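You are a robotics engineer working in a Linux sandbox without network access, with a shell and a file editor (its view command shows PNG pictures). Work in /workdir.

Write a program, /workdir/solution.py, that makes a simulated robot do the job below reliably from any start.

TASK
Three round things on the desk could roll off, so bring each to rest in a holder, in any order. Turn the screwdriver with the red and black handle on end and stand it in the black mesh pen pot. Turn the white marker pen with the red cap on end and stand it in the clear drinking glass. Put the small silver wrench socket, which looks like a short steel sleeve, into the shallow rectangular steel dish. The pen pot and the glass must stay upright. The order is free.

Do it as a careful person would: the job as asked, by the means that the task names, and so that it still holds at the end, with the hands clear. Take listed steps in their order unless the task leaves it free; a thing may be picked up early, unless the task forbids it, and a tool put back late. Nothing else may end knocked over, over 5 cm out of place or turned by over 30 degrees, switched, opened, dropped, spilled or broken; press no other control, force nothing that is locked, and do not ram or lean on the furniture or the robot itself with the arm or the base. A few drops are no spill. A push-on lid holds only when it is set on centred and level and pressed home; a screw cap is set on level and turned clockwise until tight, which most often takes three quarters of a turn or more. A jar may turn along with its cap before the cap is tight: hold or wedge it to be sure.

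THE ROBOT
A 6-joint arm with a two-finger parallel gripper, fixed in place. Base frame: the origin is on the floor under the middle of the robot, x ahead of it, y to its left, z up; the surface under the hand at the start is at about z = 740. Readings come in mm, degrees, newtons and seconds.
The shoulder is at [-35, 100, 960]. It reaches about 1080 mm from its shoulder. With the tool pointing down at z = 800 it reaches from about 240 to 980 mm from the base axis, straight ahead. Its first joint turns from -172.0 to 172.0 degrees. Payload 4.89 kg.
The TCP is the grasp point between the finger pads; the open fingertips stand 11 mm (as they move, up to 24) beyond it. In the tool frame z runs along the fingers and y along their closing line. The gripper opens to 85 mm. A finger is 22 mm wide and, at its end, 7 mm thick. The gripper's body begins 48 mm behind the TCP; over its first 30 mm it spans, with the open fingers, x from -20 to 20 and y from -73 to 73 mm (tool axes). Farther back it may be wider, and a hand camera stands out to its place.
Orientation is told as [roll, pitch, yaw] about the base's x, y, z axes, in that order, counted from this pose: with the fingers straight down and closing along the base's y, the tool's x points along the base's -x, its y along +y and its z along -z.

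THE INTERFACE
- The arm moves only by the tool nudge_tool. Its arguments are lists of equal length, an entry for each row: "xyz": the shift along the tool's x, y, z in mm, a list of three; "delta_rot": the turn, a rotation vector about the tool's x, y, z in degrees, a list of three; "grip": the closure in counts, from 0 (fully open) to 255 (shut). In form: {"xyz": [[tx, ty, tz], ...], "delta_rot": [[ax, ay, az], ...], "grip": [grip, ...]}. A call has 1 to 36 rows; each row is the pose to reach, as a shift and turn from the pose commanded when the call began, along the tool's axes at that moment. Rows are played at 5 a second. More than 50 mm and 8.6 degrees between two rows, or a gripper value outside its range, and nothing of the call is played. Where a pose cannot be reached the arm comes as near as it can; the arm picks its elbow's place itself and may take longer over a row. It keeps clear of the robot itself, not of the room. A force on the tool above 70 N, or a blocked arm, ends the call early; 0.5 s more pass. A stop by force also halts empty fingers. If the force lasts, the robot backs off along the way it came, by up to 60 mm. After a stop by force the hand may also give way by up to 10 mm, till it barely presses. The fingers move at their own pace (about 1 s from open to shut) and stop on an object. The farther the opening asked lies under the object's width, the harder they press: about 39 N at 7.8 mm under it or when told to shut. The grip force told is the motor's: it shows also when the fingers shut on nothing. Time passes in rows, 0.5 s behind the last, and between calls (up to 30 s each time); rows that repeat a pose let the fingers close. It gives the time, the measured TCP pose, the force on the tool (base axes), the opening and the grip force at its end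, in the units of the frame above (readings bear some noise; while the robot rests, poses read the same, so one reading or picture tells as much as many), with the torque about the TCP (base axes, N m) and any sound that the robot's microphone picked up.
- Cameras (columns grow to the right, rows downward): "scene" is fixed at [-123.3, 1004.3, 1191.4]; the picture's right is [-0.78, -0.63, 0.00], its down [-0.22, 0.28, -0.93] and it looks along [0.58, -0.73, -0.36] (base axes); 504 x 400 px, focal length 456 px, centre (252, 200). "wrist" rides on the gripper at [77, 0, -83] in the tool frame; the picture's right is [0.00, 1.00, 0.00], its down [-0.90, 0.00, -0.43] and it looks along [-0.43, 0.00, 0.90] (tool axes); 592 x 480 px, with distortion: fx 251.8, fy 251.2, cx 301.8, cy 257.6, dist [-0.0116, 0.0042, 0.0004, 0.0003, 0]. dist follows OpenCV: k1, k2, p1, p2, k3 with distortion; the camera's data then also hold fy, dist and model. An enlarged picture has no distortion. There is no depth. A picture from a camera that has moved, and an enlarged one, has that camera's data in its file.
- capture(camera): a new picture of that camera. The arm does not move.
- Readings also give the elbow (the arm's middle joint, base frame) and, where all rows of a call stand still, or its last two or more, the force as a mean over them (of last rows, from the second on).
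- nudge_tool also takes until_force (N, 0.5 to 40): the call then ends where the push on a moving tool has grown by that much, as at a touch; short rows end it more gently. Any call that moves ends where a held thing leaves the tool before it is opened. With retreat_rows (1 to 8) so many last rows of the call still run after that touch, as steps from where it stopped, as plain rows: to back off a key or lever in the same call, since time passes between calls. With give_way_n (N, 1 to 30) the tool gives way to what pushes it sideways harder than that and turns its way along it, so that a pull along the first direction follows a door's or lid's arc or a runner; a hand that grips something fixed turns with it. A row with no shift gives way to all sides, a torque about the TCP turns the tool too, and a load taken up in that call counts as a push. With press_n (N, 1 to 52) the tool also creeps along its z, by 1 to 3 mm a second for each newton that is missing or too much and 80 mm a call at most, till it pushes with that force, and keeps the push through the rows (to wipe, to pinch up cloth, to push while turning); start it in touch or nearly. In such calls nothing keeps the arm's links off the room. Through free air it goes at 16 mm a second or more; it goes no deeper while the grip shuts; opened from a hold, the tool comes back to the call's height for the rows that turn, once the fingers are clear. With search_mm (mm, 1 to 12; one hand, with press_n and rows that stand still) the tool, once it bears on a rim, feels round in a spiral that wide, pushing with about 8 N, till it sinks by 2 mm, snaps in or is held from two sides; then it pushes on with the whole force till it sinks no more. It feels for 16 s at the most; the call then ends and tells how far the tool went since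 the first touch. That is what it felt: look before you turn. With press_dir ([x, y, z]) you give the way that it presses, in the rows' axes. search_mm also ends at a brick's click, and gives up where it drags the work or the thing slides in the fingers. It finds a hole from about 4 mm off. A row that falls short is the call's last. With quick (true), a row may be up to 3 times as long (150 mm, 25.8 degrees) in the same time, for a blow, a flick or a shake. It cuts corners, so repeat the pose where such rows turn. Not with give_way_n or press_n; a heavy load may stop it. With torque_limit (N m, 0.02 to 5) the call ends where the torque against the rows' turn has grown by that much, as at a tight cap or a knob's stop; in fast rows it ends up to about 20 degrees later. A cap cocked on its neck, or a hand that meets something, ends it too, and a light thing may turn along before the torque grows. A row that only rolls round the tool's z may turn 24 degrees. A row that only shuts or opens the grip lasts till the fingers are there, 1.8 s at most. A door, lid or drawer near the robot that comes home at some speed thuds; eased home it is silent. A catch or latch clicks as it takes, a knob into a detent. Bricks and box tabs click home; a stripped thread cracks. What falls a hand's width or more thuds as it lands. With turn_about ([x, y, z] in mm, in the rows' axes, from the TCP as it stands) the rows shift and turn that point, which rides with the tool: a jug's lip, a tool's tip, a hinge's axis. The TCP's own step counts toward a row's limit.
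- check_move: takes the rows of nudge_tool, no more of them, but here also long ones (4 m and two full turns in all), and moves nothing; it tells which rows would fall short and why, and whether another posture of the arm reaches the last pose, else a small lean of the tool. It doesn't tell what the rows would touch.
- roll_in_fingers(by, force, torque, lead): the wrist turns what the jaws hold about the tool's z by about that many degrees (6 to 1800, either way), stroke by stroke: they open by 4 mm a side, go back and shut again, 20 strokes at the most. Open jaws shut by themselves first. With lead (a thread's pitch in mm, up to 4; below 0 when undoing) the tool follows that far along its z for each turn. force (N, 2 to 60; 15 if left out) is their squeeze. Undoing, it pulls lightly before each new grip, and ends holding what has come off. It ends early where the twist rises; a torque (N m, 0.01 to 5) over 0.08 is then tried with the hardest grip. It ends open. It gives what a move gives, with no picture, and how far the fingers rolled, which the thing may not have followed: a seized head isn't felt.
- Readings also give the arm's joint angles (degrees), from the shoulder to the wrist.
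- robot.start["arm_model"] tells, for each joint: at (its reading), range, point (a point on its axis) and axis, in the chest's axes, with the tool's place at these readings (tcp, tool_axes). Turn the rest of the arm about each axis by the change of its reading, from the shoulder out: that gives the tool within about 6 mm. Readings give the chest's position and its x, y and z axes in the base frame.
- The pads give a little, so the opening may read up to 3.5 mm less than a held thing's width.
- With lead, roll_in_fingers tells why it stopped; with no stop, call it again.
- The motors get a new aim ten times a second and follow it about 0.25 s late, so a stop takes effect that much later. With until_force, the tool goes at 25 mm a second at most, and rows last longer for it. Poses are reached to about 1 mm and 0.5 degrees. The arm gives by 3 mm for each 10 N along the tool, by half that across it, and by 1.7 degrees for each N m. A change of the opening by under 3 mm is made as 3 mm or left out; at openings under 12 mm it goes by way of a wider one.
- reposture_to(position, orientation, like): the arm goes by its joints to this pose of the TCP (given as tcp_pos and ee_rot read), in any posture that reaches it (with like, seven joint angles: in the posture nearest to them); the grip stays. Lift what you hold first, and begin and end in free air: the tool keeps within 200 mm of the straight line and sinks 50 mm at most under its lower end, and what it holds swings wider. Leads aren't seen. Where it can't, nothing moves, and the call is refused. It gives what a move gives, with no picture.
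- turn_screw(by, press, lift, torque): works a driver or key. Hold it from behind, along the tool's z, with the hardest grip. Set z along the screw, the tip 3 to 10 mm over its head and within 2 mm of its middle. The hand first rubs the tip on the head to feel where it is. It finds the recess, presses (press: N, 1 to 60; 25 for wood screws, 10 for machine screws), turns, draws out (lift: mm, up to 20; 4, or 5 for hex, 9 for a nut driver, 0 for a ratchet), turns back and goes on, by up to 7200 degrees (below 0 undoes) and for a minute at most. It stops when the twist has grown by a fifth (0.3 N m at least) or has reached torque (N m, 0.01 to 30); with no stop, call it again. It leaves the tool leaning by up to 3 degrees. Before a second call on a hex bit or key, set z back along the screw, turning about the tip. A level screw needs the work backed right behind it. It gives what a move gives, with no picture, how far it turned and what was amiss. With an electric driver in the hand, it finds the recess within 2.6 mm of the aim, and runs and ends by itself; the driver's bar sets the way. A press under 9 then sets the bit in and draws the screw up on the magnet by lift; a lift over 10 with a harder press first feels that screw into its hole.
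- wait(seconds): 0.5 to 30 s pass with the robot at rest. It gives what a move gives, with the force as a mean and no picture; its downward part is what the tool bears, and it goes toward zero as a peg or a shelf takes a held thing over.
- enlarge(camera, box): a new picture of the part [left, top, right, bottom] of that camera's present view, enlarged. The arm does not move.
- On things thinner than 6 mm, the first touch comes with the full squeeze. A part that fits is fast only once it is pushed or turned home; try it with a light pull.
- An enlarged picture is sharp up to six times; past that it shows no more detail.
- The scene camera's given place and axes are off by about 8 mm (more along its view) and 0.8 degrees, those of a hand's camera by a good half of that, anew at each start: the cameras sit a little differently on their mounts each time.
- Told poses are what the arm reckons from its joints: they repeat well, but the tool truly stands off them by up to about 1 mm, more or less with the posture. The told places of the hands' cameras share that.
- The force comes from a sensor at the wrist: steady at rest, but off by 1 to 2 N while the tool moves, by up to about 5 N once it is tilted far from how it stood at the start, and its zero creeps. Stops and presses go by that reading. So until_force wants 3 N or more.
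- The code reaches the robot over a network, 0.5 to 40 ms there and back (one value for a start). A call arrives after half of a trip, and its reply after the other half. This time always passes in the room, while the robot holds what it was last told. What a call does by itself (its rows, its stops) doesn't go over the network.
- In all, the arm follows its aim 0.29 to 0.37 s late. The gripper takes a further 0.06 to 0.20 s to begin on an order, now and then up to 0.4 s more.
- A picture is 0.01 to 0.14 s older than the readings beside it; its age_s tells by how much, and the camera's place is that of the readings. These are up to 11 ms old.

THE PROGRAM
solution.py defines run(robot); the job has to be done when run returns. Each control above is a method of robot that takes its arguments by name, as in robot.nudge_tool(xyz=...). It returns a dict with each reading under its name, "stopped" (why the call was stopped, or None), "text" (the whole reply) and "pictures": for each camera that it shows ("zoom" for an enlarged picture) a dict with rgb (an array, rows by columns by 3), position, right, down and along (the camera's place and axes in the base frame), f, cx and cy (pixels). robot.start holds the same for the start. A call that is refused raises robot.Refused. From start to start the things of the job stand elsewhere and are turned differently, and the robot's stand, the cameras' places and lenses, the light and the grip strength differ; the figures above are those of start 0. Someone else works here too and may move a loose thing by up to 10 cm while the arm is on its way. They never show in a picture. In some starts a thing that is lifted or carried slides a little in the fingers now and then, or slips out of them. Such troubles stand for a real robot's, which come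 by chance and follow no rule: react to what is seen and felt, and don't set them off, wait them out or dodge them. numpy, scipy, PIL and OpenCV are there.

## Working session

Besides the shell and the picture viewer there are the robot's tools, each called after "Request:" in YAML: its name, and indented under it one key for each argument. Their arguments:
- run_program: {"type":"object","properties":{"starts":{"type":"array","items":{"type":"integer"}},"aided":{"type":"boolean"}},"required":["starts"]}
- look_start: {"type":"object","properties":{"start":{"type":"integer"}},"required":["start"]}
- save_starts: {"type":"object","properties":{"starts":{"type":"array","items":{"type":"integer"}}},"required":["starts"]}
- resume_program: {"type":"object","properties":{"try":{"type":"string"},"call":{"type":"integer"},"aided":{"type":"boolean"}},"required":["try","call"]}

Start 0 reads:
clock: 0.0
tcp_pos: [367.9, 473.5, 1106.2]
ee_rot: [0.1, -0.1, 0.0]
wrist_force: [0.0, 0.0, 0.0]
ft_torque: [0.0, 0.0, 0.0]
grip_width: 85.1
finger_force: 0.0
joint angles: [43.2, 7.8, 0.0, 87.0, 94.9, 90.0, 43.3]
elbow: [97.1, 45.0, 1381.0]
chest position: [-0.0, -0.2, 959.9]
chest axes: [[1.0, 0.0, 0.0], [0.0, 1.0, 0.0], [0.0, 0.0, 1.0]]
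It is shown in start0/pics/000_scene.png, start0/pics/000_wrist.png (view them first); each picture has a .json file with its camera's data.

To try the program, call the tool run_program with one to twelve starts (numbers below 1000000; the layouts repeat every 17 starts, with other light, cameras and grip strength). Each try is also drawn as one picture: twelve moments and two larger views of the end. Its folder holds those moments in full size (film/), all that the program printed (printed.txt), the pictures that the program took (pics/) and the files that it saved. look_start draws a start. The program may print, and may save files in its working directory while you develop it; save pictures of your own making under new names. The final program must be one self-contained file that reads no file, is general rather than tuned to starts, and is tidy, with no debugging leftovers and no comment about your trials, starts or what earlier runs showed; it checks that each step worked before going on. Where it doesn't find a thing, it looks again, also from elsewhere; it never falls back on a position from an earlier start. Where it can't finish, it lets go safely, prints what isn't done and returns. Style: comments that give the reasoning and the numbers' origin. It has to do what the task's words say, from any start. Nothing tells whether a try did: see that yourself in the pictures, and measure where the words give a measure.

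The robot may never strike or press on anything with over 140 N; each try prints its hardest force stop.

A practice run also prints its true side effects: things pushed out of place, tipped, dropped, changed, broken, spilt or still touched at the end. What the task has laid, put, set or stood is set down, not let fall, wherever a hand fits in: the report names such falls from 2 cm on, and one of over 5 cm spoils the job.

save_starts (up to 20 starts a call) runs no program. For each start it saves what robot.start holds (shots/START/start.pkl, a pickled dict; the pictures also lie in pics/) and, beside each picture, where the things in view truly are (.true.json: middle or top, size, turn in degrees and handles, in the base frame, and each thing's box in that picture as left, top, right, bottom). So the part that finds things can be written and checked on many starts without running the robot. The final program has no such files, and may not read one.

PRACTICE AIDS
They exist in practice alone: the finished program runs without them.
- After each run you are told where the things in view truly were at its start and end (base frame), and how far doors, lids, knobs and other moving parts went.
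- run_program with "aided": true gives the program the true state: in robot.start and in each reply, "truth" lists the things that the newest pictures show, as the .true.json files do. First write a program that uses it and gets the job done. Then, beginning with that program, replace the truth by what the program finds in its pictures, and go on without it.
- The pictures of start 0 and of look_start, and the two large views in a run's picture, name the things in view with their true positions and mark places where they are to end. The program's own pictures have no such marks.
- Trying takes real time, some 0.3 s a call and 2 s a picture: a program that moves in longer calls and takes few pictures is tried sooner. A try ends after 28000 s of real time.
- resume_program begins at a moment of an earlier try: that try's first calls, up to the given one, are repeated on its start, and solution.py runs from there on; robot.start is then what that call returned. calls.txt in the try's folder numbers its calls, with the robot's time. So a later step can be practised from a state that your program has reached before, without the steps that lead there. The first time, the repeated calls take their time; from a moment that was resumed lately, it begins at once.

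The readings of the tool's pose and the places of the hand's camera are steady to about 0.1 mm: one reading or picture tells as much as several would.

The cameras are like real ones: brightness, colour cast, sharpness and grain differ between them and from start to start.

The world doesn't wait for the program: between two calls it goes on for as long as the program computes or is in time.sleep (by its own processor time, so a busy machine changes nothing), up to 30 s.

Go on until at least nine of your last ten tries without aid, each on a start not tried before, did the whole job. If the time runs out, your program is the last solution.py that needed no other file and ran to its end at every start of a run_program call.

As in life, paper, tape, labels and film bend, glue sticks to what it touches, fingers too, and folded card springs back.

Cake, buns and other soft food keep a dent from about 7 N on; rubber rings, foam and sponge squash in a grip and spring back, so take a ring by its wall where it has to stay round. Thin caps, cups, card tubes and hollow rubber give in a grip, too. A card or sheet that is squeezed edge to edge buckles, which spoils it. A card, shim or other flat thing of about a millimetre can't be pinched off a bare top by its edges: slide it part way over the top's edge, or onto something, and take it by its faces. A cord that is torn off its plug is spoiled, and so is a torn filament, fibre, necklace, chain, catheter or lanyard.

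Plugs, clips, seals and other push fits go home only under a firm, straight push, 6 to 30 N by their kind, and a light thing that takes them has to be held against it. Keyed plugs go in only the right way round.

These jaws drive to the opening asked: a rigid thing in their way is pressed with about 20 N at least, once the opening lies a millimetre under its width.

```bash
cd /workdir; ls -laR . | head -50; cat start0/pics/*.json; nproc; free -g; python3 -V
```

```text
.:
total 16
drwxr-xr-x  4 agent agent 4096 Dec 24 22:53 .
drwxr-xr-x 22 root  root  4096 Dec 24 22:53 ..
drwxr-xr-x  2 agent agent 4096 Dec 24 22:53 pics
drwxr-xr-x  3 agent agent 4096 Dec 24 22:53 start0

./pics:
total 8
drwxr-xr-x 2 agent agent 4096 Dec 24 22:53 .
drwxr-xr-x 4 agent agent 4096 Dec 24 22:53 ..

./start0:
total 12
drwxr-xr-x 3 agent agent 4096 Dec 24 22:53 .
drwxr-xr-x 4 agent agent 4096 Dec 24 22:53 ..
drwxr-xr-x 2 agent agent 4096 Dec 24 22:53 pics

./start0/pics:
total 696
drwxr-xr-x 2 agent agent   4096 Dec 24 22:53 .
drwxr-xr-x 3 agent agent   4096 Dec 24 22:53 ..
-rw-r--r-- 1 agent agent    198 Jan  1  1970 000_scene.json
-rw-r--r-- 1 agent agent 287065 Jan  1  1970 000_scene.png
-rw-r--r-- 1 agent agent    273 Jan  1  1970 000_wrist.json
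-rw-r--r-- 1 agent agent 402481 Jan  1  1970 000_wrist.png
{"position": [-123.3, 1004.3, 1191.4], "right": [-0.7795, -0.6264, 0.0], "down": [-0.2241, 0.2788, -0.9338], "along": [0.585, -0.7279, -0.3577], "f": 456.3, "cx": 252.0, "cy": 200.0, "age_s": 0.043}{"position": [292.0, 472.8, 1188.8], "right": [0.0002, 1.0, -0.0003], "down": [0.9025, -0.0001, 0.4308], "along": [0.4308, -0.0004, -0.9025], "f": 251.8, "cx": 301.8, "cy": 257.6, "fy": 251.2, "dist": [-0.0116, 0.0042, 0.0004, 0.0003, 0], "model": "radial", "age_s": 0.038}2
               total        used        free      shared  buff/cache   available
Mem:               3           0           3           0           0           3
Swap:              0           0           0
Python 3.13.15
```

View /workdir/start0/pics/000_scene.png

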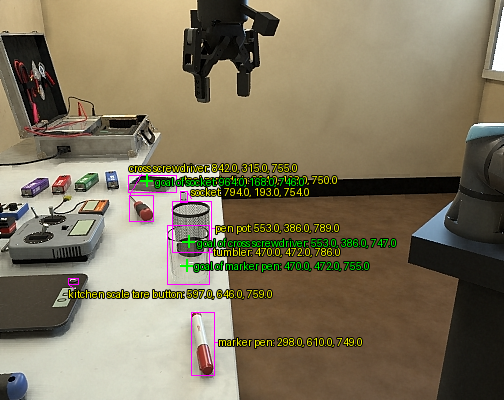

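View /workdir/start0/pics/000_wrist.png

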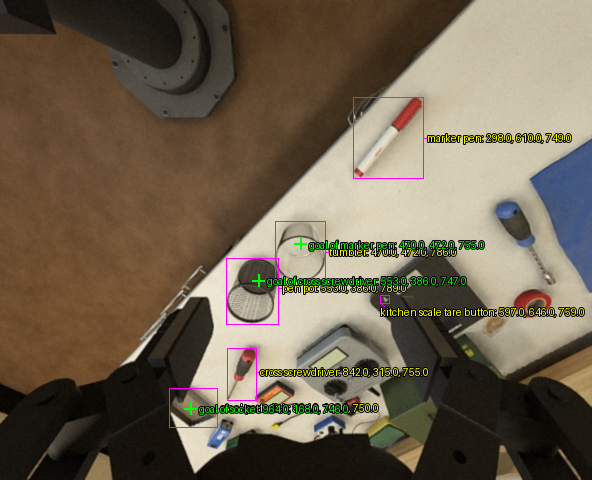

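Request:
save_starts:
  starts: [0,1,2,3,4,5,6,7,8,9,10,11,12,13,14,15,16]

```text
shots/0: start.pkl, pics/000_scene.true.json, pics/000_wrist.true.json
shots/1: start.pkl, pics/000_scene.true.json, pics/000_wrist.true.json
shots/2: start.pkl, pics/000_scene.true.json, pics/000_wrist.true.json
shots/3: start.pkl, pics/000_scene.true.json, pics/000_wrist.true.json
shots/4: start.pkl, pics/000_scene.true.json, pics/000_wrist.true.json
shots/5: start.pkl, pics/000_scene.true.json, pics/000_wrist.true.json
shots/6: start.pkl, pics/000_scene.true.json, pics/000_wrist.true.json
shots/7: start.pkl, pics/000_scene.true.json, pics/000_wrist.true.json
shots/8: start.pkl, pics/000_scene.true.json, pics/000_wrist.true.json
shots/9: start.pkl, pics/000_scene.true.json, pics/000_wrist.true.json
shots/10: start.pkl, pics/000_scene.true.json, pics/000_wrist.true.json
shots/11: start.pkl, pics/000_scene.true.json, pics/000_wrist.true.json
shots/12: start.pkl, pics/000_scene.true.json, pics/000_wrist.true.json
shots/13: start.pkl, pics/000_scene.true.json, pics/000_wrist.true.json
shots/14: start.pkl, pics/000_scene.true.json, pics/000_wrist.true.json
shots/15: start.pkl, pics/000_scene.true.json, pics/000_wrist.true.json
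shots/16: start.pkl, pics/000_scene.true.json, pics/000_wrist.true.json
```

```bash
cd /workdir; ls shots/0 shots/0/pics; cat shots/0/pics/*.true.json; python3 -c "
import pickle
s=pickle.load(open('shots/0/start.pkl','rb'))
for k,v in s.items():
    if k=='pictures':
        for c,p in v.items(): print(c,{a:(b.shape if a=='rgb' else b) for a,b in p.items()})
    else: print(k,':',v)
"; pip list 2>/dev/null
```

```text
shots/0:
pics
start.pkl

shots/0/pics:
000_scene.json
000_scene.png
000_scene.true.json
000_wrist.json
000_wrist.png
000_wrist.true.json
{"time_s": 0.0, "things": [{"name": "cross screwdriver", "centre": [842.0, 315.0, 755.0], "size": [204.0, 34.0, 31.0], "yaw": -23.0, "tilt": 0, "foot_top_z": [740.0, 771.0], "handles": [[790.0, 337.0, 755.0]], "box": [129, 195, 153, 221]}, {"name": "pen pot", "centre": [553.0, 386.0, 789.0], "size": [80.0, 80.0, 98.0], "yaw": -15.0, "tilt": 0, "foot_top_z": [740.0, 838.0], "box": [172, 201, 211, 252]}, {"name": "marker pen", "centre": [298.0, 610.0, 749.0], "size": [135.0, 20.0, 18.0], "yaw": 143.0, "tilt": 0, "foot_top_z": [740.0, 758.0], "box": [191, 312, 214, 375]}, {"name": "tumbler", "centre": [470.0, 472.0, 786.0], "size": [80.0, 78.0, 92.0], "yaw": -144.0, "tilt": 0, "foot_top_z": [740.0, 832.0], "box": [167, 225, 209, 284]}, {"name": "socket", "centre": [794.0, 193.0, 754.0], "size": [19.0, 18.0, 28.0], "yaw": -18.0, "tilt": 0, "foot_top_z": [740.0, 768.0], "box": [180, 191, 187, 202]}, {"name": "steel parts dish", "centre": [964.0, 168.0, 750.0], "size": [120.0, 90.0, 20.0], "yaw": -150.0, "tilt": 0, "foot_top_z": [740.0, 760.0], "box": [128, 175, 176, 192]}, {"name": "kitchen scale tare button", "centre": [597.0, 646.0, 759.0], "handles": [[597.0, 646.0, 761.0]], "moves": "slides", "axis": [0.0, 0.0, -1.0], "now":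 -0.0, "shut_open": [0.0, 2.0], "box": [68, 278, 78, 284]}]}{"time_s": 0.0, "things": [{"name": "cross screwdriver", "centre": [842.0, 315.0, 755.0], "size": [204.0, 34.0, 31.0], "yaw": -23.0, "tilt": 0, "foot_top_z": [740.0, 771.0], "handles": [[790.0, 337.0, 755.0]], "box": [227, 348, 256, 400]}, {"name": "pen pot", "centre": [553.0, 386.0, 789.0], "size": [80.0, 80.0, 98.0], "yaw": -15.0, "tilt": 0, "foot_top_z": [740.0, 838.0], "box": [226, 258, 278, 324]}, {"name": "marker pen", "centre": [298.0, 610.0, 749.0], "size": [135.0, 20.0, 18.0], "yaw": 143.0, "tilt": 0, "foot_top_z": [740.0, 758.0], "box": [353, 97, 423, 178]}, {"name": "tumbler", "centre": [470.0, 472.0, 786.0], "size": [80.0, 78.0, 92.0], "yaw": -144.0, "tilt": 0, "foot_top_z": [740.0, 832.0], "box": [275, 221, 325, 281]}, {"name": "socket", "centre": [794.0, 193.0, 754.0], "size": [19.0, 18.0, 28.0], "yaw": -18.0, "tilt": 0, "foot_top_z": [740.0, 768.0]}, {"name": "steel parts dish", "centre": [964.0, 168.0, 750.0], "size": [120.0, 90.0, 20.0], "yaw": -150.0, "tilt": 0, "foot_top_z": [740.0, 760.0], "box": [169, 388, 217, 427]}, {"name": "kitchen scale tare button", "centre": [597.0, 646.0, 759.0], "handles": [[597.0, 646.0, 761.0]], "moves": "slides", "axis": [0.0, 0.0, -1.0], "now": -0.0, "shut_open": [0.0, 2.0], "box": [380, 295, 389, 303]}]}stopped : None
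text : clock: 0.0
tcp_pos: [367.9, 473.5, 1106.2]
ee_rot: [0.1, -0.1, 0.0]
wrist_force: [0.0, 0.0, 0.0]
ft_torque: [0.0, 0.0, 0.0]
grip_width: 85.1
finger_force: 0.0
joint angles: [43.2, 7.8, 0.0, 87.0, 94.9, 90.0, 43.3]
elbow: [97.1, 45.0, 1381.0]
chest position: [-0.0, -0.2, 959.9]
chest axes: [[1.0, 0.0, 0.0], [0.0, 1.0, 0.0], [0.0, 0.0, 1.0]]
clock : 0.0
tcp_pos : [367.9, 473.5, 1106.2]
ee_rot : [0.1, -0.1, 0.0]
wrist_force : [0.0, 0.0, 0.0]
ft_torque : [0.0, 0.0, 0.0]
grip_width : 85.1
finger_force : 0.0
joint angles : [43.2, 7.8, 0.0, 87.0, 94.9, 90.0, 43.3]
elbow : [97.1, 45.0, 1381.0]
chest position : [-0.0, -0.2, 959.9]
chest axes : [[1.0, 0.0, 0.0], [0.0, 1.0, 0.0], [0.0, 0.0, 1.0]]
scene {'position': array([-123.3, 1004.3, 1191.4]), 'right': array([-0.7795, -0.6264,  0.    ]), 'down': array([-0.2241,  0.2788, -0.9338]), 'along': array([ 0.585 , -0.7279, -0.3577]), 'f': 456.3, 'cx': 252.0, 'cy': 200.0, 'age_s': 0.043, 'rgb': (400, 504, 3)}
wrist {'position': array([ 292. ,  472.8, 1188.8]), 'right': array([ 2.e-04,  1.e+00, -3.e-04]), 'down': array([ 9.025e-01, -1.000e-04,  4.308e-01]), 'along': array([ 4.308e-01, -4.000e-04, -9.025e-01]), 'f': 251.8, 'cx': 301.8, 'cy': 257.6, 'fy': 251.2, 'dist': array([-0.0116,  0.0042,  0.0004,  0.0003,  0.    ]), 'model': 'radial', 'age_s': 0.038, 'rgb': (480, 592, 3)}
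arm_model : {'at': [43.25, 7.82, 0.0, 87.0, 94.91, 90.0, 43.27], 'range': [[-170.0, 170.0], [-95.0, 112.0], [0.0, 0.0], [2.0, 164.0], [-66.0, 273.0], [-170.0, 170.0], [-175.0, 175.0]], 'point': [[60.0, 0.0, 0.0], [-34.5, 100.5, 0.0], [-34.5, 100.5, 0.0], [97.3, 44.7, 421.1], [381.8, 312.3, 388.2], [294.8, 404.8, 388.2], [367.8, 473.5, 288.3]], 'axis': [[0.0, 0.0, 1.0], [-0.6851, 0.7284, 0.0], [0.0, 0.0, 0.0], [-0.6851, 0.7284, 0.0], [0.6851, -0.7284, 0.0], [-0.7284, -0.6851, -0.0016], [0.0011, 0.0011, -1.0]], 'slides': [False, False, False, False, False, False, False], 'tcp': [367.9, 473.6, 146.3], 'tool_axes': [[-1.0, 0.0005, -0.0011], [0.0005, 1.0, 0.0011], [0.0011, 0.0011, -1.0]]}
```

```bash
cd /workdir; cat > summ.py <<'E'
import pickle,json,numpy as np
from PIL import Image
for i in range(17):
    s=pickle.load(open(f'shots/{i}/start.pkl','rb'))
    print(i,s['tcp_pos'],s['ee_rot'],s['joint angles'],s['chest position'],s['chest axes'][0], 'cam',s['pictures']['scene']['position'],s['pictures']['scene']['along'],s['pictures']['scene']['f'],s['pictures']['wrist']['f'])
    T={}
    for c in('scene','wrist'):
        for t in json.load(open(f'shots/{i}/pics/000_{c}.true.json'))['things']:
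            T.setdefault(t['name'],t).setdefault('cams',[]).append(c if 'box' in t else '-')
    for n,t in T.items():
        print('   ',n,t['centre'],t.get('size'),t.get('yaw'),t.get('tilt'),t.get('foot_top_z'),t.get('handles'),t['cams'], 'r=%.0f az=%.0f'%(np.hypot(*t['centre'][:2]),np.degrees(np.arctan2(t['centre'][1],t['centre'][0]))))
for g in range(3):
    ids=list(range(g*6,min(17,g*6+6)))
    W=Image.new('RGB',(1096*2,480*3))
    for k,i in enumerate(ids):
        s=pickle.load(open(f'shots/{i}/start.pkl','rb'))
        W.paste(Image.fromarray(s['pictures']['scene']['rgb']),((k%2)*1096,(k//2)*480))
        W.paste(Image.fromarray(s['pictures']['wrist']['rgb']),((k%2)*1096+504,(k//2)*480))
    W.save(f'pics/ov{g}.png')
E
python3 summ.py
```

```text
0 [367.9, 473.5, 1106.2] [0.1, -0.1, 0.0] [43.2, 7.8, 0.0, 87.0, 94.9, 90.0, 43.3] [-0.0, -0.2, 959.9] [1.0, 0.0, 0.0] cam [-123.3 1004.3 1191.4] [ 0.585  -0.7279 -0.3577] 456.3 251.8
    cross screwdriver [842.0, 315.0, 755.0] [204.0, 34.0, 31.0] -23.0 0 [740.0, 771.0] [[790.0, 337.0, 755.0]] ['scene', 'wrist'] r=899 az=21
    pen pot [553.0, 386.0, 789.0] [80.0, 80.0, 98.0] -15.0 0 [740.0, 838.0] None ['scene', 'wrist'] r=674 az=35
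    marker pen [298.0, 610.0, 749.0] [135.0, 20.0, 18.0] 143.0 0 [740.0, 758.0] None ['scene', 'wrist'] r=679 az=64
    tumbler [470.0, 472.0, 786.0] [80.0, 78.0, 92.0] -144.0 0 [740.0, 832.0] None ['scene', 'wrist'] r=666 az=45
    socket [794.0, 193.0, 754.0] [19.0, 18.0, 28.0] -18.0 0 [740.0, 768.0] None ['scene', '-'] r=817 az=14
    steel parts dish [964.0, 168.0, 750.0] [120.0, 90.0, 20.0] -150.0 0 [740.0, 760.0] None ['scene', 'wrist'] r=979 az=10
    kitchen scale tare button [597.0, 646.0, 759.0] None None None None [[597.0, 646.0, 761.0]] ['scene', 'wrist'] r=880 az=47
1 [612.8, 14.8, 1102.3] [0.0, 0.0, 0.0] [-12.5, 6.3, 0.0, 89.3, 95.5, 90.0, -12.5] [0.0, 0.1, 960.0] [1.0, 0.0, 0.0] cam [ 134.7 1084.  1181.5] [ 0.4033 -0.8502 -0.3384] 471.8 251.8
    cross screwdriver [902.0, 250.0, 755.0] [204.0, 34.0, 31.0] -49.0 0 [740.0, 771.0] [[866.0, 293.0, 755.0]] ['scene', 'wrist'] r=936 az=15
    pen pot [569.0, 333.0, 789.0] [80.0, 80.0, 98.0] 21.0 0 [740.0, 838.0] None ['scene', 'wrist'] r=659 az=30
    marker pen [419.0, 628.0, 749.0] [135.0, 20.0, 18.0] 64.0 0 [740.0, 758.0] None ['scene', '-'] r=755 az=56
    tumbler [482.0, 491.0, 786.0] [80.0, 78.0, 92.0] 48.0 0 [740.0, 832.0] None ['scene', 'wrist'] r=688 az=46
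    socket [651.0, 488.0, 754.0] [19.0, 18.0, 28.0] -116.0 0 [740.0, 768.0] None ['scene', 'wrist'] r=814 az=37
    steel parts dish [857.0, 143.0, 750.0] [120.0, 90.0, 20.0] -12.0 0 [740.0, 760.0] None ['scene', 'wrist'] r=869 az=9
2 [382.3, 451.2, 1052.7] [-0.1, 0.1, 0.0] [40.5, 7.6, 0.0, 95.1, 102.6, 90.0, 40.5] [-0.0, 0.1, 960.1] [1.0, 0.0, 0.0] cam [1222.4  -33.8 1326.9] [-0.7732  0.3633 -0.5198] 385.6 251.8
    cross screwdriver [785.0, 247.0, 755.0] [204.0, 34.0, 31.0] -69.0 0 [740.0, 771.0] [[765.0, 300.0, 755.0]] ['scene', 'wrist'] r=823 az=17
    pen pot [499.0, 472.0, 789.0] [80.0, 80.0, 98.0] 99.0 0 [740.0, 838.0] None ['scene', 'wrist'] r=687 az=43
    marker pen [132.0, 764.0, 749.0] [135.0, 20.0, 18.0] -136.0 0 [740.0, 758.0] None ['scene', 'wrist'] r=775 az=80
    tumbler [303.0, 566.0, 786.0] [80.0, 78.0, 92.0] -38.0 0 [740.0, 832.0] None ['scene', 'wrist'] r=642 az=62
    socket [561.0, 406.0, 754.0] [19.0, 18.0, 28.0] -10.0 0 [740.0, 768.0] None ['scene', 'wrist'] r=693 az=36
    steel parts dish [629.0, 339.0, 750.0] [120.0, 90.0, 20.0] -119.0 0 [740.0, 760.0] None ['scene', 'wrist'] r=715 az=28
    kitchen scale tare button [526.0, 646.0, 759.0] None None None None [[526.0, 646.0, 761.0]] ['-', 'wrist'] r=833 az=51
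    throttle stick [687.0, 612.0, 806.0] None None None None [[686.0, 611.0, 809.0]] ['scene', 'wrist'] r=920 az=42
    transmitter power switch [698.0, 564.0, 790.0] None None None None [[698.0, 564.0, 790.0]] ['-', 'wrist'] r=897 az=39
3 [156.1, 499.7, 1105.0] [0.0, -0.1, 0.1] [63.9, 0.1, 0.0, 95.5, 95.6, 90.1, 63.7] [0.0, -0.0, 960.0] [1.0, 0.0, 0.0] cam [1209.6  724.9 1338. ] [-0.7701 -0.4417 -0.4603] 450.3 251.8
    cross screwdriver [557.0, 283.0, 755.0] [204.0, 34.0, 31.0] -136.0 0 [740.0, 771.0] [[598.0, 322.0, 755.0]] ['scene', 'wrist'] r=625 az=27
    pen pot [514.0, 419.0, 789.0] [80.0, 80.0, 98.0] -56.0 0 [740.0, 838.0] None ['scene', 'wrist'] r=663 az=39
    marker pen [252.0, 645.0, 749.0] [135.0, 20.0, 18.0] 104.0 0 [740.0, 758.0] None ['scene', 'wrist'] r=692 az=69
    tumbler [394.0, 578.0, 786.0] [80.0, 78.0, 92.0] -10.0 0 [740.0, 832.0] None ['scene', 'wrist'] r=700 az=56
    socket [387.0, 328.0, 754.0] [19.0, 18.0, 28.0] 40.0 0 [740.0, 768.0] None ['scene', 'wrist'] r=507 az=40
    steel parts dish [761.0, 95.0, 750.0] [120.0, 90.0, 20.0] 145.0 0 [740.0, 760.0] None ['scene', 'wrist'] r=767 az=7
4 [371.6, 306.8, 1114.5] [0.1, 0.0, 0.0] [26.7, -10.2, 0.0, 103.4, 93.2, 89.9, 26.6] [0.1, 0.0, 960.0] [1.0, 0.0, 0.0] cam [1327.1 -213.6 1187.4] [-0.8423  0.388  -0.3743] 420.9 251.8
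    cross screwdriver [877.0, 143.0, 755.0] [204.0, 34.0, 31.0] 154.0 0 [740.0, 771.0] [[928.0, 118.0, 755.0]] ['scene', 'wrist'] r=889 az=9
    pen pot [409.0, 387.0, 789.0] [80.0, 80.0, 98.0] -142.0 0 [740.0, 838.0] None ['scene', 'wrist'] r=563 az=43
    marker pen [309.0, 581.0, 749.0] [135.0, 20.0, 18.0] 152.0 0 [740.0, 758.0] None ['scene', 'wrist'] r=658 az=62
    tumbler [511.0, 293.0, 786.0] [80.0, 78.0, 92.0] 106.0 0 [740.0, 832.0] None ['scene', 'wrist'] r=589 az=30
    socket [635.0, 320.0, 754.0] [19.0, 18.0, 28.0] -132.0 0 [740.0, 768.0] None ['scene', 'wrist'] r=711 az=27
    steel parts dish [749.0, 46.0, 750.0] [120.0, 90.0, 20.0] 67.0 0 [740.0, 760.0] None ['scene', 'wrist'] r=750 az=4
5 [568.2, 209.5, 1069.4] [0.0, 0.0, 0.0] [8.3, 6.4, 0.0, 94.0, 100.5, 90.0, 8.3] [0.1, -0.1, 960.0] [1.0, 0.0, 0.0] cam [1283.9  507.7 1091.3] [-0.9431 -0.2692 -0.1949] 500.1 251.8
    cross screwdriver [619.0, 236.0, 755.0] [204.0, 34.0, 31.0] -137.0 0 [740.0, 771.0] [[661.0, 275.0, 755.0]] ['scene', 'wrist'] r=662 az=21
    pen pot [582.0, 364.0, 789.0] [80.0, 80.0, 98.0] 96.0 0 [740.0, 838.0] None ['scene', 'wrist'] r=686 az=32
    marker pen [277.0, 612.0, 749.0] [135.0, 20.0, 18.0] 105.0 0 [740.0, 758.0] None ['scene', '-'] r=672 az=66
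    tumbler [385.0, 529.0, 786.0] [80.0, 78.0, 92.0] -169.0 0 [740.0, 832.0] None ['scene', 'wrist'] r=654 az=54
    socket [513.0, 457.0, 754.0] [19.0, 18.0, 28.0] -26.0 0 [740.0, 768.0] None ['scene', 'wrist'] r=687 az=42
    steel parts dish [695.0, 73.0, 750.0] [120.0, 90.0, 20.0] 49.0 0 [740.0, 760.0] None ['scene', 'wrist'] r=699 az=6
    transmitter power switch [698.0, 493.0, 790.0] None None None None [[698.0, 493.0, 790.0]] ['scene', 'wrist'] r=855 az=35
    elevator stick [763.0, 484.0, 810.0] None None None None [[763.0, 484.0, 812.0]] ['scene', 'wrist'] r=904 az=32
    checker step key [849.0, 300.0, 759.0] None None None None [[849.0, 300.0, 761.0]] ['-', 'wrist'] r=900 az=19
    cell checker [841.0, 332.0, 749.0] [90.0, 62.0, 19.0] -45.0 0 [740.0, 759.0] None ['scene', 'wrist'] r=904 az=22
    throttle stick [687.0, 541.0, 806.0] None None None None [[686.0, 540.0, 809.0]] ['scene', 'wrist'] r=874 az=38
    aileron gimbal [763.0, 484.0, 777.0] None None None None [[763.0, 484.0, 811.0]] ['scene', 'wrist'] r=904 az=32
    radio transmitter [731.0, 519.0, 768.0] [180.0, 223.0, 55.0] -45.0 0 [740.0, 795.0] None ['scene', 'wrist'] r=897 az=35
6 [362.5, 525.5, 1084.0] [0.1, 0.0, 0.0] [47.3, 13.8, 0.0, 83.0, 96.9, 90.0, 47.3] [0.1, -0.0, 960.1] [1.0, 0.0, 0.0] cam [ 947.8 -397.9 1166.8] [-0.4867  0.8066 -0.3355] 451.5 251.8
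    cross screwdriver [753.0, 258.0, 755.0] [204.0, 34.0, 31.0] -75.0 0 [740.0, 771.0] [[738.0, 313.0, 755.0]] ['scene', 'wrist'] r=796 az=19
    pen pot [482.0, 291.0, 789.0] [80.0, 80.0, 98.0] -46.0 0 [740.0, 838.0] None ['scene', 'wrist'] r=563 az=31
    marker pen [203.0, 667.0, 749.0] [135.0, 20.0, 18.0] -32.0 0 [740.0, 758.0] None ['scene', 'wrist'] r=697 az=73
    tumbler [426.0, 540.0, 786.0] [80.0, 78.0, 92.0] 20.0 0 [740.0, 832.0] None ['scene', 'wrist'] r=688 az=52
    socket [693.0, 35.0, 754.0] [19.0, 18.0, 28.0] -55.0 0 [740.0, 768.0] None ['scene', 'wrist'] r=694 az=3
    steel parts dish [635.0, 141.0, 750.0] [120.0, 90.0, 20.0] 109.0 0 [740.0, 760.0] None ['scene', 'wrist'] r=650 az=13
    kitchen scale tare button [526.0, 576.0, 759.0] None None None None [[526.0, 576.0, 761.0]] ['-', 'wrist'] r=780 az=48
    kitchen scale [548.0, 675.0, 749.0] [170.0, 220.0, 18.0] -45.0 0 [740.0, 758.0] None ['scene', 'wrist'] r=869 az=51
    throttle stick [687.0, 541.0, 806.0] None None None None [[686.0, 540.0, 809.0]] ['scene', 'wrist'] r=874 az=38
7 [506.4, 322.9, 1068.9] [0.0, 0.1, 0.1] [21.8, 6.6, 0.0, 93.8, 100.4, 90.0, 21.7] [0.1, -0.2, 960.1] [1.0, 0.0004, 0.0] cam [-253.9  552.8 1190.2] [ 0.9176 -0.2203 -0.331 ] 500.0 251.8
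    cross screwdriver [886.0, 178.0, 755.0] [204.0, 34.0, 31.0] 46.0 0 [740.0, 771.0] [[847.0, 137.0, 755.0]] ['scene', 'wrist'] r=904 az=11
    pen pot [619.0, 427.0, 789.0] [80.0, 80.0, 98.0] 57.0 0 [740.0, 838.0] None ['scene', 'wrist'] r=752 az=35
    marker pen [399.0, 549.0, 749.0] [135.0, 20.0, 18.0] 127.0 0 [740.0, 758.0] None ['scene', 'wrist'] r=679 az=54
    tumbler [528.0, 579.0, 786.0] [80.0, 78.0, 92.0] 0.0 0 [740.0, 832.0] None ['scene', 'wrist'] r=784 az=48
    socket [575.0, 503.0, 754.0] [19.0, 18.0, 28.0] 146.0 0 [740.0, 768.0] None ['scene', 'wrist'] r=764 az=41
    steel parts dish [761.0, 347.0, 750.0] [120.0, 90.0, 20.0] 93.0 0 [740.0, 760.0] None ['scene', 'wrist'] r=836 az=25
8 [408.4, 439.5, 1126.5] [0.1, 0.1, -0.1] [37.7, 7.1, 0.0, 84.8, 91.9, 89.8, 37.8] [-0.1, -0.2, 959.9] [1.0, 0.0004, 0.0] cam [-358.9  786.2 1353.5] [ 0.8026 -0.3053 -0.5125] 432.9 251.8
    cross screwdriver [656.0, 279.0, 755.0] [204.0, 34.0, 31.0] 162.0 0 [740.0, 771.0] [[710.0, 261.0, 755.0]] ['scene', 'wrist'] r=713 az=23
    pen pot [599.0, 461.0, 789.0] [80.0, 80.0, 98.0] -40.0 0 [740.0, 838.0] None ['scene', 'wrist'] r=756 az=38
    marker pen [232.0, 789.0, 749.0] [135.0, 20.0, 18.0] 88.0 0 [740.0, 758.0] None ['scene', 'wrist'] r=822 az=74
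    tumbler [350.0, 611.0, 786.0] [80.0, 78.0, 92.0] 130.0 0 [740.0, 832.0] None ['scene', 'wrist'] r=704 az=60
    socket [440.0, 473.0, 754.0] [19.0, 18.0, 28.0] -163.0 0 [740.0, 768.0] None ['scene', 'wrist'] r=646 az=47
    steel parts dish [846.0, 110.0, 750.0] [120.0, 90.0, 20.0] 157.0 0 [740.0, 760.0] None ['scene', '-'] r=853 az=7
    kitchen scale tare button [526.0, 647.0, 759.0] None None None None [[526.0, 647.0, 761.0]] ['-', 'wrist'] r=834 az=51
9 [560.3, -13.8, 1089.6] [0.0, 0.0, 0.0] [-17.1, -0.8, 0.0, 98.6, 97.8, 90.0, -17.1] [-0.1, 0.1, 960.2] [1.0, 0.0, 0.0] cam [  98.3 1108.6 1347.3] [ 0.2654 -0.8045 -0.5313] 407.2 251.8
    cross screwdriver [817.0, 200.0, 755.0] [204.0, 34.0, 31.0] -48.0 0 [740.0, 771.0] [[779.0, 242.0, 755.0]] ['scene', 'wrist'] r=841 az=14
    pen pot [556.0, 238.0, 789.0] [80.0, 80.0, 98.0] 46.0 0 [740.0, 838.0] None ['scene', 'wrist'] r=605 az=23
    marker pen [263.0, 658.0, 749.0] [135.0, 20.0, 18.0] -30.0 0 [740.0, 758.0] None ['scene', '-'] r=709 az=68
    tumbler [582.0, 354.0, 786.0] [80.0, 78.0, 92.0] -141.0 0 [740.0, 832.0] None ['scene', 'wrist'] r=681 az=31
    socket [460.0, 285.0, 754.0] [19.0, 18.0, 28.0] 146.0 0 [740.0, 768.0] None ['scene', 'wrist'] r=541 az=32
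    steel parts dish [808.0, 66.0, 750.0] [120.0, 90.0, 20.0] 110.0 0 [740.0, 760.0] None ['scene', 'wrist'] r=811 az=5
10 [507.3, 392.2, 1122.5] [0.0, 0.0, 0.0] [28.2, 11.9, 0.0, 79.7, 91.7, 90.0, 28.2] [-0.0, -0.0, 960.0] [1.0, 0.0004, 0.0] cam [-340.1  513.5 1327.2] [ 0.8355 -0.1966 -0.5131] 453.8 251.8
    cross screwdriver [742.0, 233.0, 755.0] [204.0, 34.0, 31.0] 33.0 0 [740.0, 771.0] [[694.0, 202.0, 755.0]] ['scene', 'wrist'] r=778 az=17
    pen pot [612.0, 447.0, 789.0] [80.0, 80.0, 98.0] -156.0 0 [740.0, 838.0] None ['scene', 'wrist'] r=758 az=36
    marker pen [236.0, 583.0, 749.0] [135.0, 20.0, 18.0] 91.0 0 [740.0, 758.0] None ['scene', '-'] r=629 az=68
    tumbler [408.0, 511.0, 786.0] [80.0, 78.0, 92.0] -127.0 0 [740.0, 832.0] None ['scene', 'wrist'] r=654 az=51
    socket [662.0, 266.0, 754.0] [19.0, 18.0, 28.0] -24.0 0 [740.0, 768.0] None ['scene', 'wrist'] r=713 az=22
    steel parts dish [776.0, 89.0, 750.0] [120.0, 90.0, 20.0] -64.0 0 [740.0, 760.0] None ['scene', 'wrist'] r=781 az=7
    transmitter power switch [698.0, 564.0, 790.0] None None None None [[698.0, 564.0, 790.0]] ['-', 'wrist'] r=897 az=39
    throttle stick [686.0, 612.0, 806.0] None None None None [[685.0, 611.0, 809.0]] ['-', 'wrist'] r=919 az=42
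    elevator stick [763.0, 555.0, 810.0] None None None None [[763.0, 555.0, 812.0]] ['-', 'wrist'] r=944 az=36
    kitchen scale tare button [526.0, 647.0, 759.0] None None None None [[526.0, 647.0, 761.0]] ['scene', 'wrist'] r=834 az=51
11 [525.1, 196.0, 1054.3] [0.0, 0.0, 0.0] [7.4, 0.6, 0.0, 102.4, 103.1, 90.0, 7.5] [-0.1, -0.0, 960.0] [1.0, 0.0, 0.0] cam [ 684.8 -915.3 1508.2] [-0.1005  0.8698 -0.483 ] 549.5 251.8
    cross screwdriver [841.0, 267.0, 755.0] [204.0, 34.0, 31.0] -61.0 0 [740.0, 771.0] [[813.0, 316.0, 755.0]] ['scene', 'wrist'] r=882 az=18
    pen pot [687.0, 235.0, 789.0] [80.0, 80.0, 98.0] -160.0 0 [740.0, 838.0] None ['scene', 'wrist'] r=726 az=19
    marker pen [237.0, 655.0, 749.0] [135.0, 20.0, 18.0] -15.0 0 [740.0, 758.0] None ['scene', '-'] r=697 az=70
    tumbler [421.0, 563.0, 786.0] [80.0, 78.0, 92.0] 65.0 0 [740.0, 832.0] None ['scene', 'wrist'] r=703 az=53
    socket [720.0, 123.0, 754.0] [19.0, 18.0, 28.0] -13.0 0 [740.0, 768.0] None ['scene', 'wrist'] r=730 az=10
    steel parts dish [858.0, -27.0, 750.0] [120.0, 90.0, 20.0] 42.0 0 [740.0, 760.0] None ['scene', 'wrist'] r=858 az=-2
12 [282.0, 484.4, 1151.6] [0.0, 0.0, 0.0] [50.8, 3.2, 0.0, 85.4, 88.7, 90.0, 50.8] [0.1, -0.1, 960.1] [1.0, 0.0, 0.0] cam [ 274.6 -595.1 1180.4] [ 0.2668  0.931  -0.2492] 452.4 251.8
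    cross screwdriver [892.0, 135.0, 755.0] [204.0, 34.0, 31.0] -133.0 0 [740.0, 771.0] [[930.0, 177.0, 755.0]] ['scene', 'wrist'] r=902 az=9
    pen pot [577.0, 383.0, 789.0] [80.0, 80.0, 98.0] 168.0 0 [740.0, 838.0] None ['scene', 'wrist'] r=693 az=34
    marker pen [349.0, 469.0, 749.0] [135.0, 20.0, 18.0] 140.0 0 [740.0, 758.0] None ['scene', 'wrist'] r=585 az=53
    tumbler [359.0, 704.0, 786.0] [80.0, 78.0, 92.0] -10.0 0 [740.0, 832.0] None ['scene', 'wrist'] r=790 az=63
    socket [809.0, 264.0, 754.0] [19.0, 18.0, 28.0] 42.0 0 [740.0, 768.0] None ['scene', 'wrist'] r=851 az=18
    steel parts dish [662.0, 206.0, 750.0] [120.0, 90.0, 20.0] 146.0 0 [740.0, 760.0] None ['scene', 'wrist'] r=693 az=17
13 [517.6, 85.1, 1084.9] [0.1, 0.0, 0.0] [-6.2, -5.7, 0.0, 103.9, 98.2, 89.9, -6.3] [-0.1, -0.1, 960.1] [1.0, 0.0004, 0.0] cam [ -53.2 1078.2 1335.3] [ 0.5086 -0.6896 -0.5155] 428.6 251.8
    cross screwdriver [712.0, 158.0, 755.0] [204.0, 34.0, 31.0] 142.0 0 [740.0, 771.0] [[757.0, 123.0, 755.0]] ['scene', 'wrist'] r=729 az=13
    pen pot [517.0, 366.0, 789.0] [80.0, 80.0, 98.0] 127.0 0 [740.0, 838.0] None ['scene', 'wrist'] r=633 az=35
    marker pen [340.0, 735.0, 749.0] [135.0, 20.0, 18.0] 168.0 0 [740.0, 758.0] None ['scene', '-'] r=810 az=65
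    tumbler [446.0, 568.0, 786.0] [80.0, 78.0, 92.0] -113.0 0 [740.0, 832.0] None ['scene', 'wrist'] r=722 az=52
    socket [722.0, 356.0, 754.0] [19.0, 18.0, 28.0] 35.0 0 [740.0, 768.0] None ['scene', 'wrist'] r=805 az=26
    steel parts dish [954.0, 179.0, 750.0] [120.0, 90.0, 20.0] 28.0 0 [740.0, 760.0] None ['scene', 'wrist'] r=971 az=11
14 [276.0, 342.0, 1146.5] [0.0, 0.0, 0.0] [38.4, -15.0, 0.0, 102.3, 87.3, 90.0, 38.4] [0.0, -0.1, 960.1] [1.0, 0.0, 0.0] cam [1454.8   56.4 1146.7] [-0.9367  0.1442 -0.3189] 447.2 251.8
    cross screwdriver [813.0, 242.0, 755.0] [204.0, 34.0, 31.0] -13.0 0 [740.0, 771.0] [[758.0, 254.0, 755.0]] ['scene', 'wrist'] r=848 az=17
    pen pot [496.0, 328.0, 789.0] [80.0, 80.0, 98.0] 113.0 0 [740.0, 838.0] None ['scene', 'wrist'] r=595 az=33
    marker pen [315.0, 531.0, 749.0] [135.0, 20.0, 18.0] 33.0 0 [740.0, 758.0] None ['scene', 'wrist'] r=617 az=59
    tumbler [492.0, 544.0, 786.0] [80.0, 78.0, 92.0] 3.0 0 [740.0, 832.0] None ['scene', 'wrist'] r=733 az=48
    socket [636.0, 458.0, 754.0] [19.0, 18.0, 28.0] -20.0 0 [740.0, 768.0] None ['scene', 'wrist'] r=784 az=36
    steel parts dish [869.0, 37.0, 750.0] [120.0, 90.0, 20.0] 27.0 0 [740.0, 760.0] None ['scene', 'wrist'] r=870 az=2
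15 [575.5, 277.6, 1075.9] [0.0, 0.0, 0.0] [15.1, 11.2, 0.0, 87.5, 98.7, 90.0, 15.1] [-0.2, 0.0, 960.2] [1.0, 0.0, 0.0] cam [1100.9 -414.2 1315.2] [-0.4691  0.7564 -0.4559] 430.9 251.8
    cross screwdriver [729.0, 425.0, 755.0] [204.0, 34.0, 31.0] -54.0 0 [740.0, 771.0] [[695.0, 470.0, 755.0]] ['scene', 'wrist'] r=844 az=30
    pen pot [578.0, 382.0, 789.0] [80.0, 80.0, 98.0] 131.0 0 [740.0, 838.0] None ['scene', 'wrist'] r=693 az=33
    marker pen [339.0, 559.0, 749.0] [135.0, 20.0, 18.0] 117.0 0 [740.0, 758.0] None ['scene', 'wrist'] r=654 az=59
    tumbler [368.0, 680.0, 786.0] [80.0, 78.0, 92.0] -141.0 0 [740.0, 832.0] None ['scene', 'wrist'] r=773 az=62
    socket [721.0, 296.0, 754.0] [19.0, 18.0, 28.0] -18.0 0 [740.0, 768.0] None ['scene', 'wrist'] r=779 az=22
    steel parts dish [945.0, 143.0, 750.0] [120.0, 90.0, 20.0] -43.0 0 [740.0, 760.0] None ['scene', 'wrist'] r=956 az=9
    transmitter power switch [769.0, 564.0, 790.0] None None None None [[769.0, 564.0, 790.0]] ['-', 'wrist'] r=954 az=36
16 [420.7, 275.1, 1068.1] [0.0, 0.0, 0.0] [20.2, -7.0, 0.0, 107.6, 100.5, 90.0, 20.2] [-0.0, 0.0, 960.2] [1.0, 0.0, 0.0] cam [-195.7  959.4 1200.2] [ 0.6856 -0.6301 -0.3646] 451.1 251.8
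    cross screwdriver [762.0, 395.0, 755.0] [204.0, 34.0, 31.0] -41.0 0 [740.0, 771.0] [[720.0, 432.0, 755.0]] ['scene', 'wrist'] r=858 az=27
    pen pot [631.0, 276.0, 789.0] [80.0, 80.0, 98.0] -89.0 0 [740.0, 838.0] None ['scene', 'wrist'] r=689 az=24
    marker pen [303.0, 704.0, 749.0] [135.0, 20.0, 18.0] -154.0 0 [740.0, 758.0] None ['scene', 'wrist'] r=766 az=67
    tumbler [319.0, 576.0, 786.0] [80.0, 78.0, 92.0] -133.0 0 [740.0, 832.0] None ['scene', 'wrist'] r=658 az=61
    socket [897.0, 221.0, 754.0] [19.0, 18.0, 28.0] -43.0 0 [740.0, 768.0] None ['scene', 'wrist'] r=924 az=14
    steel parts dish [925.0, 102.0, 750.0] [120.0, 90.0, 20.0] -65.0 0 [740.0, 760.0] None ['scene', 'wrist'] r=931 az=6
```

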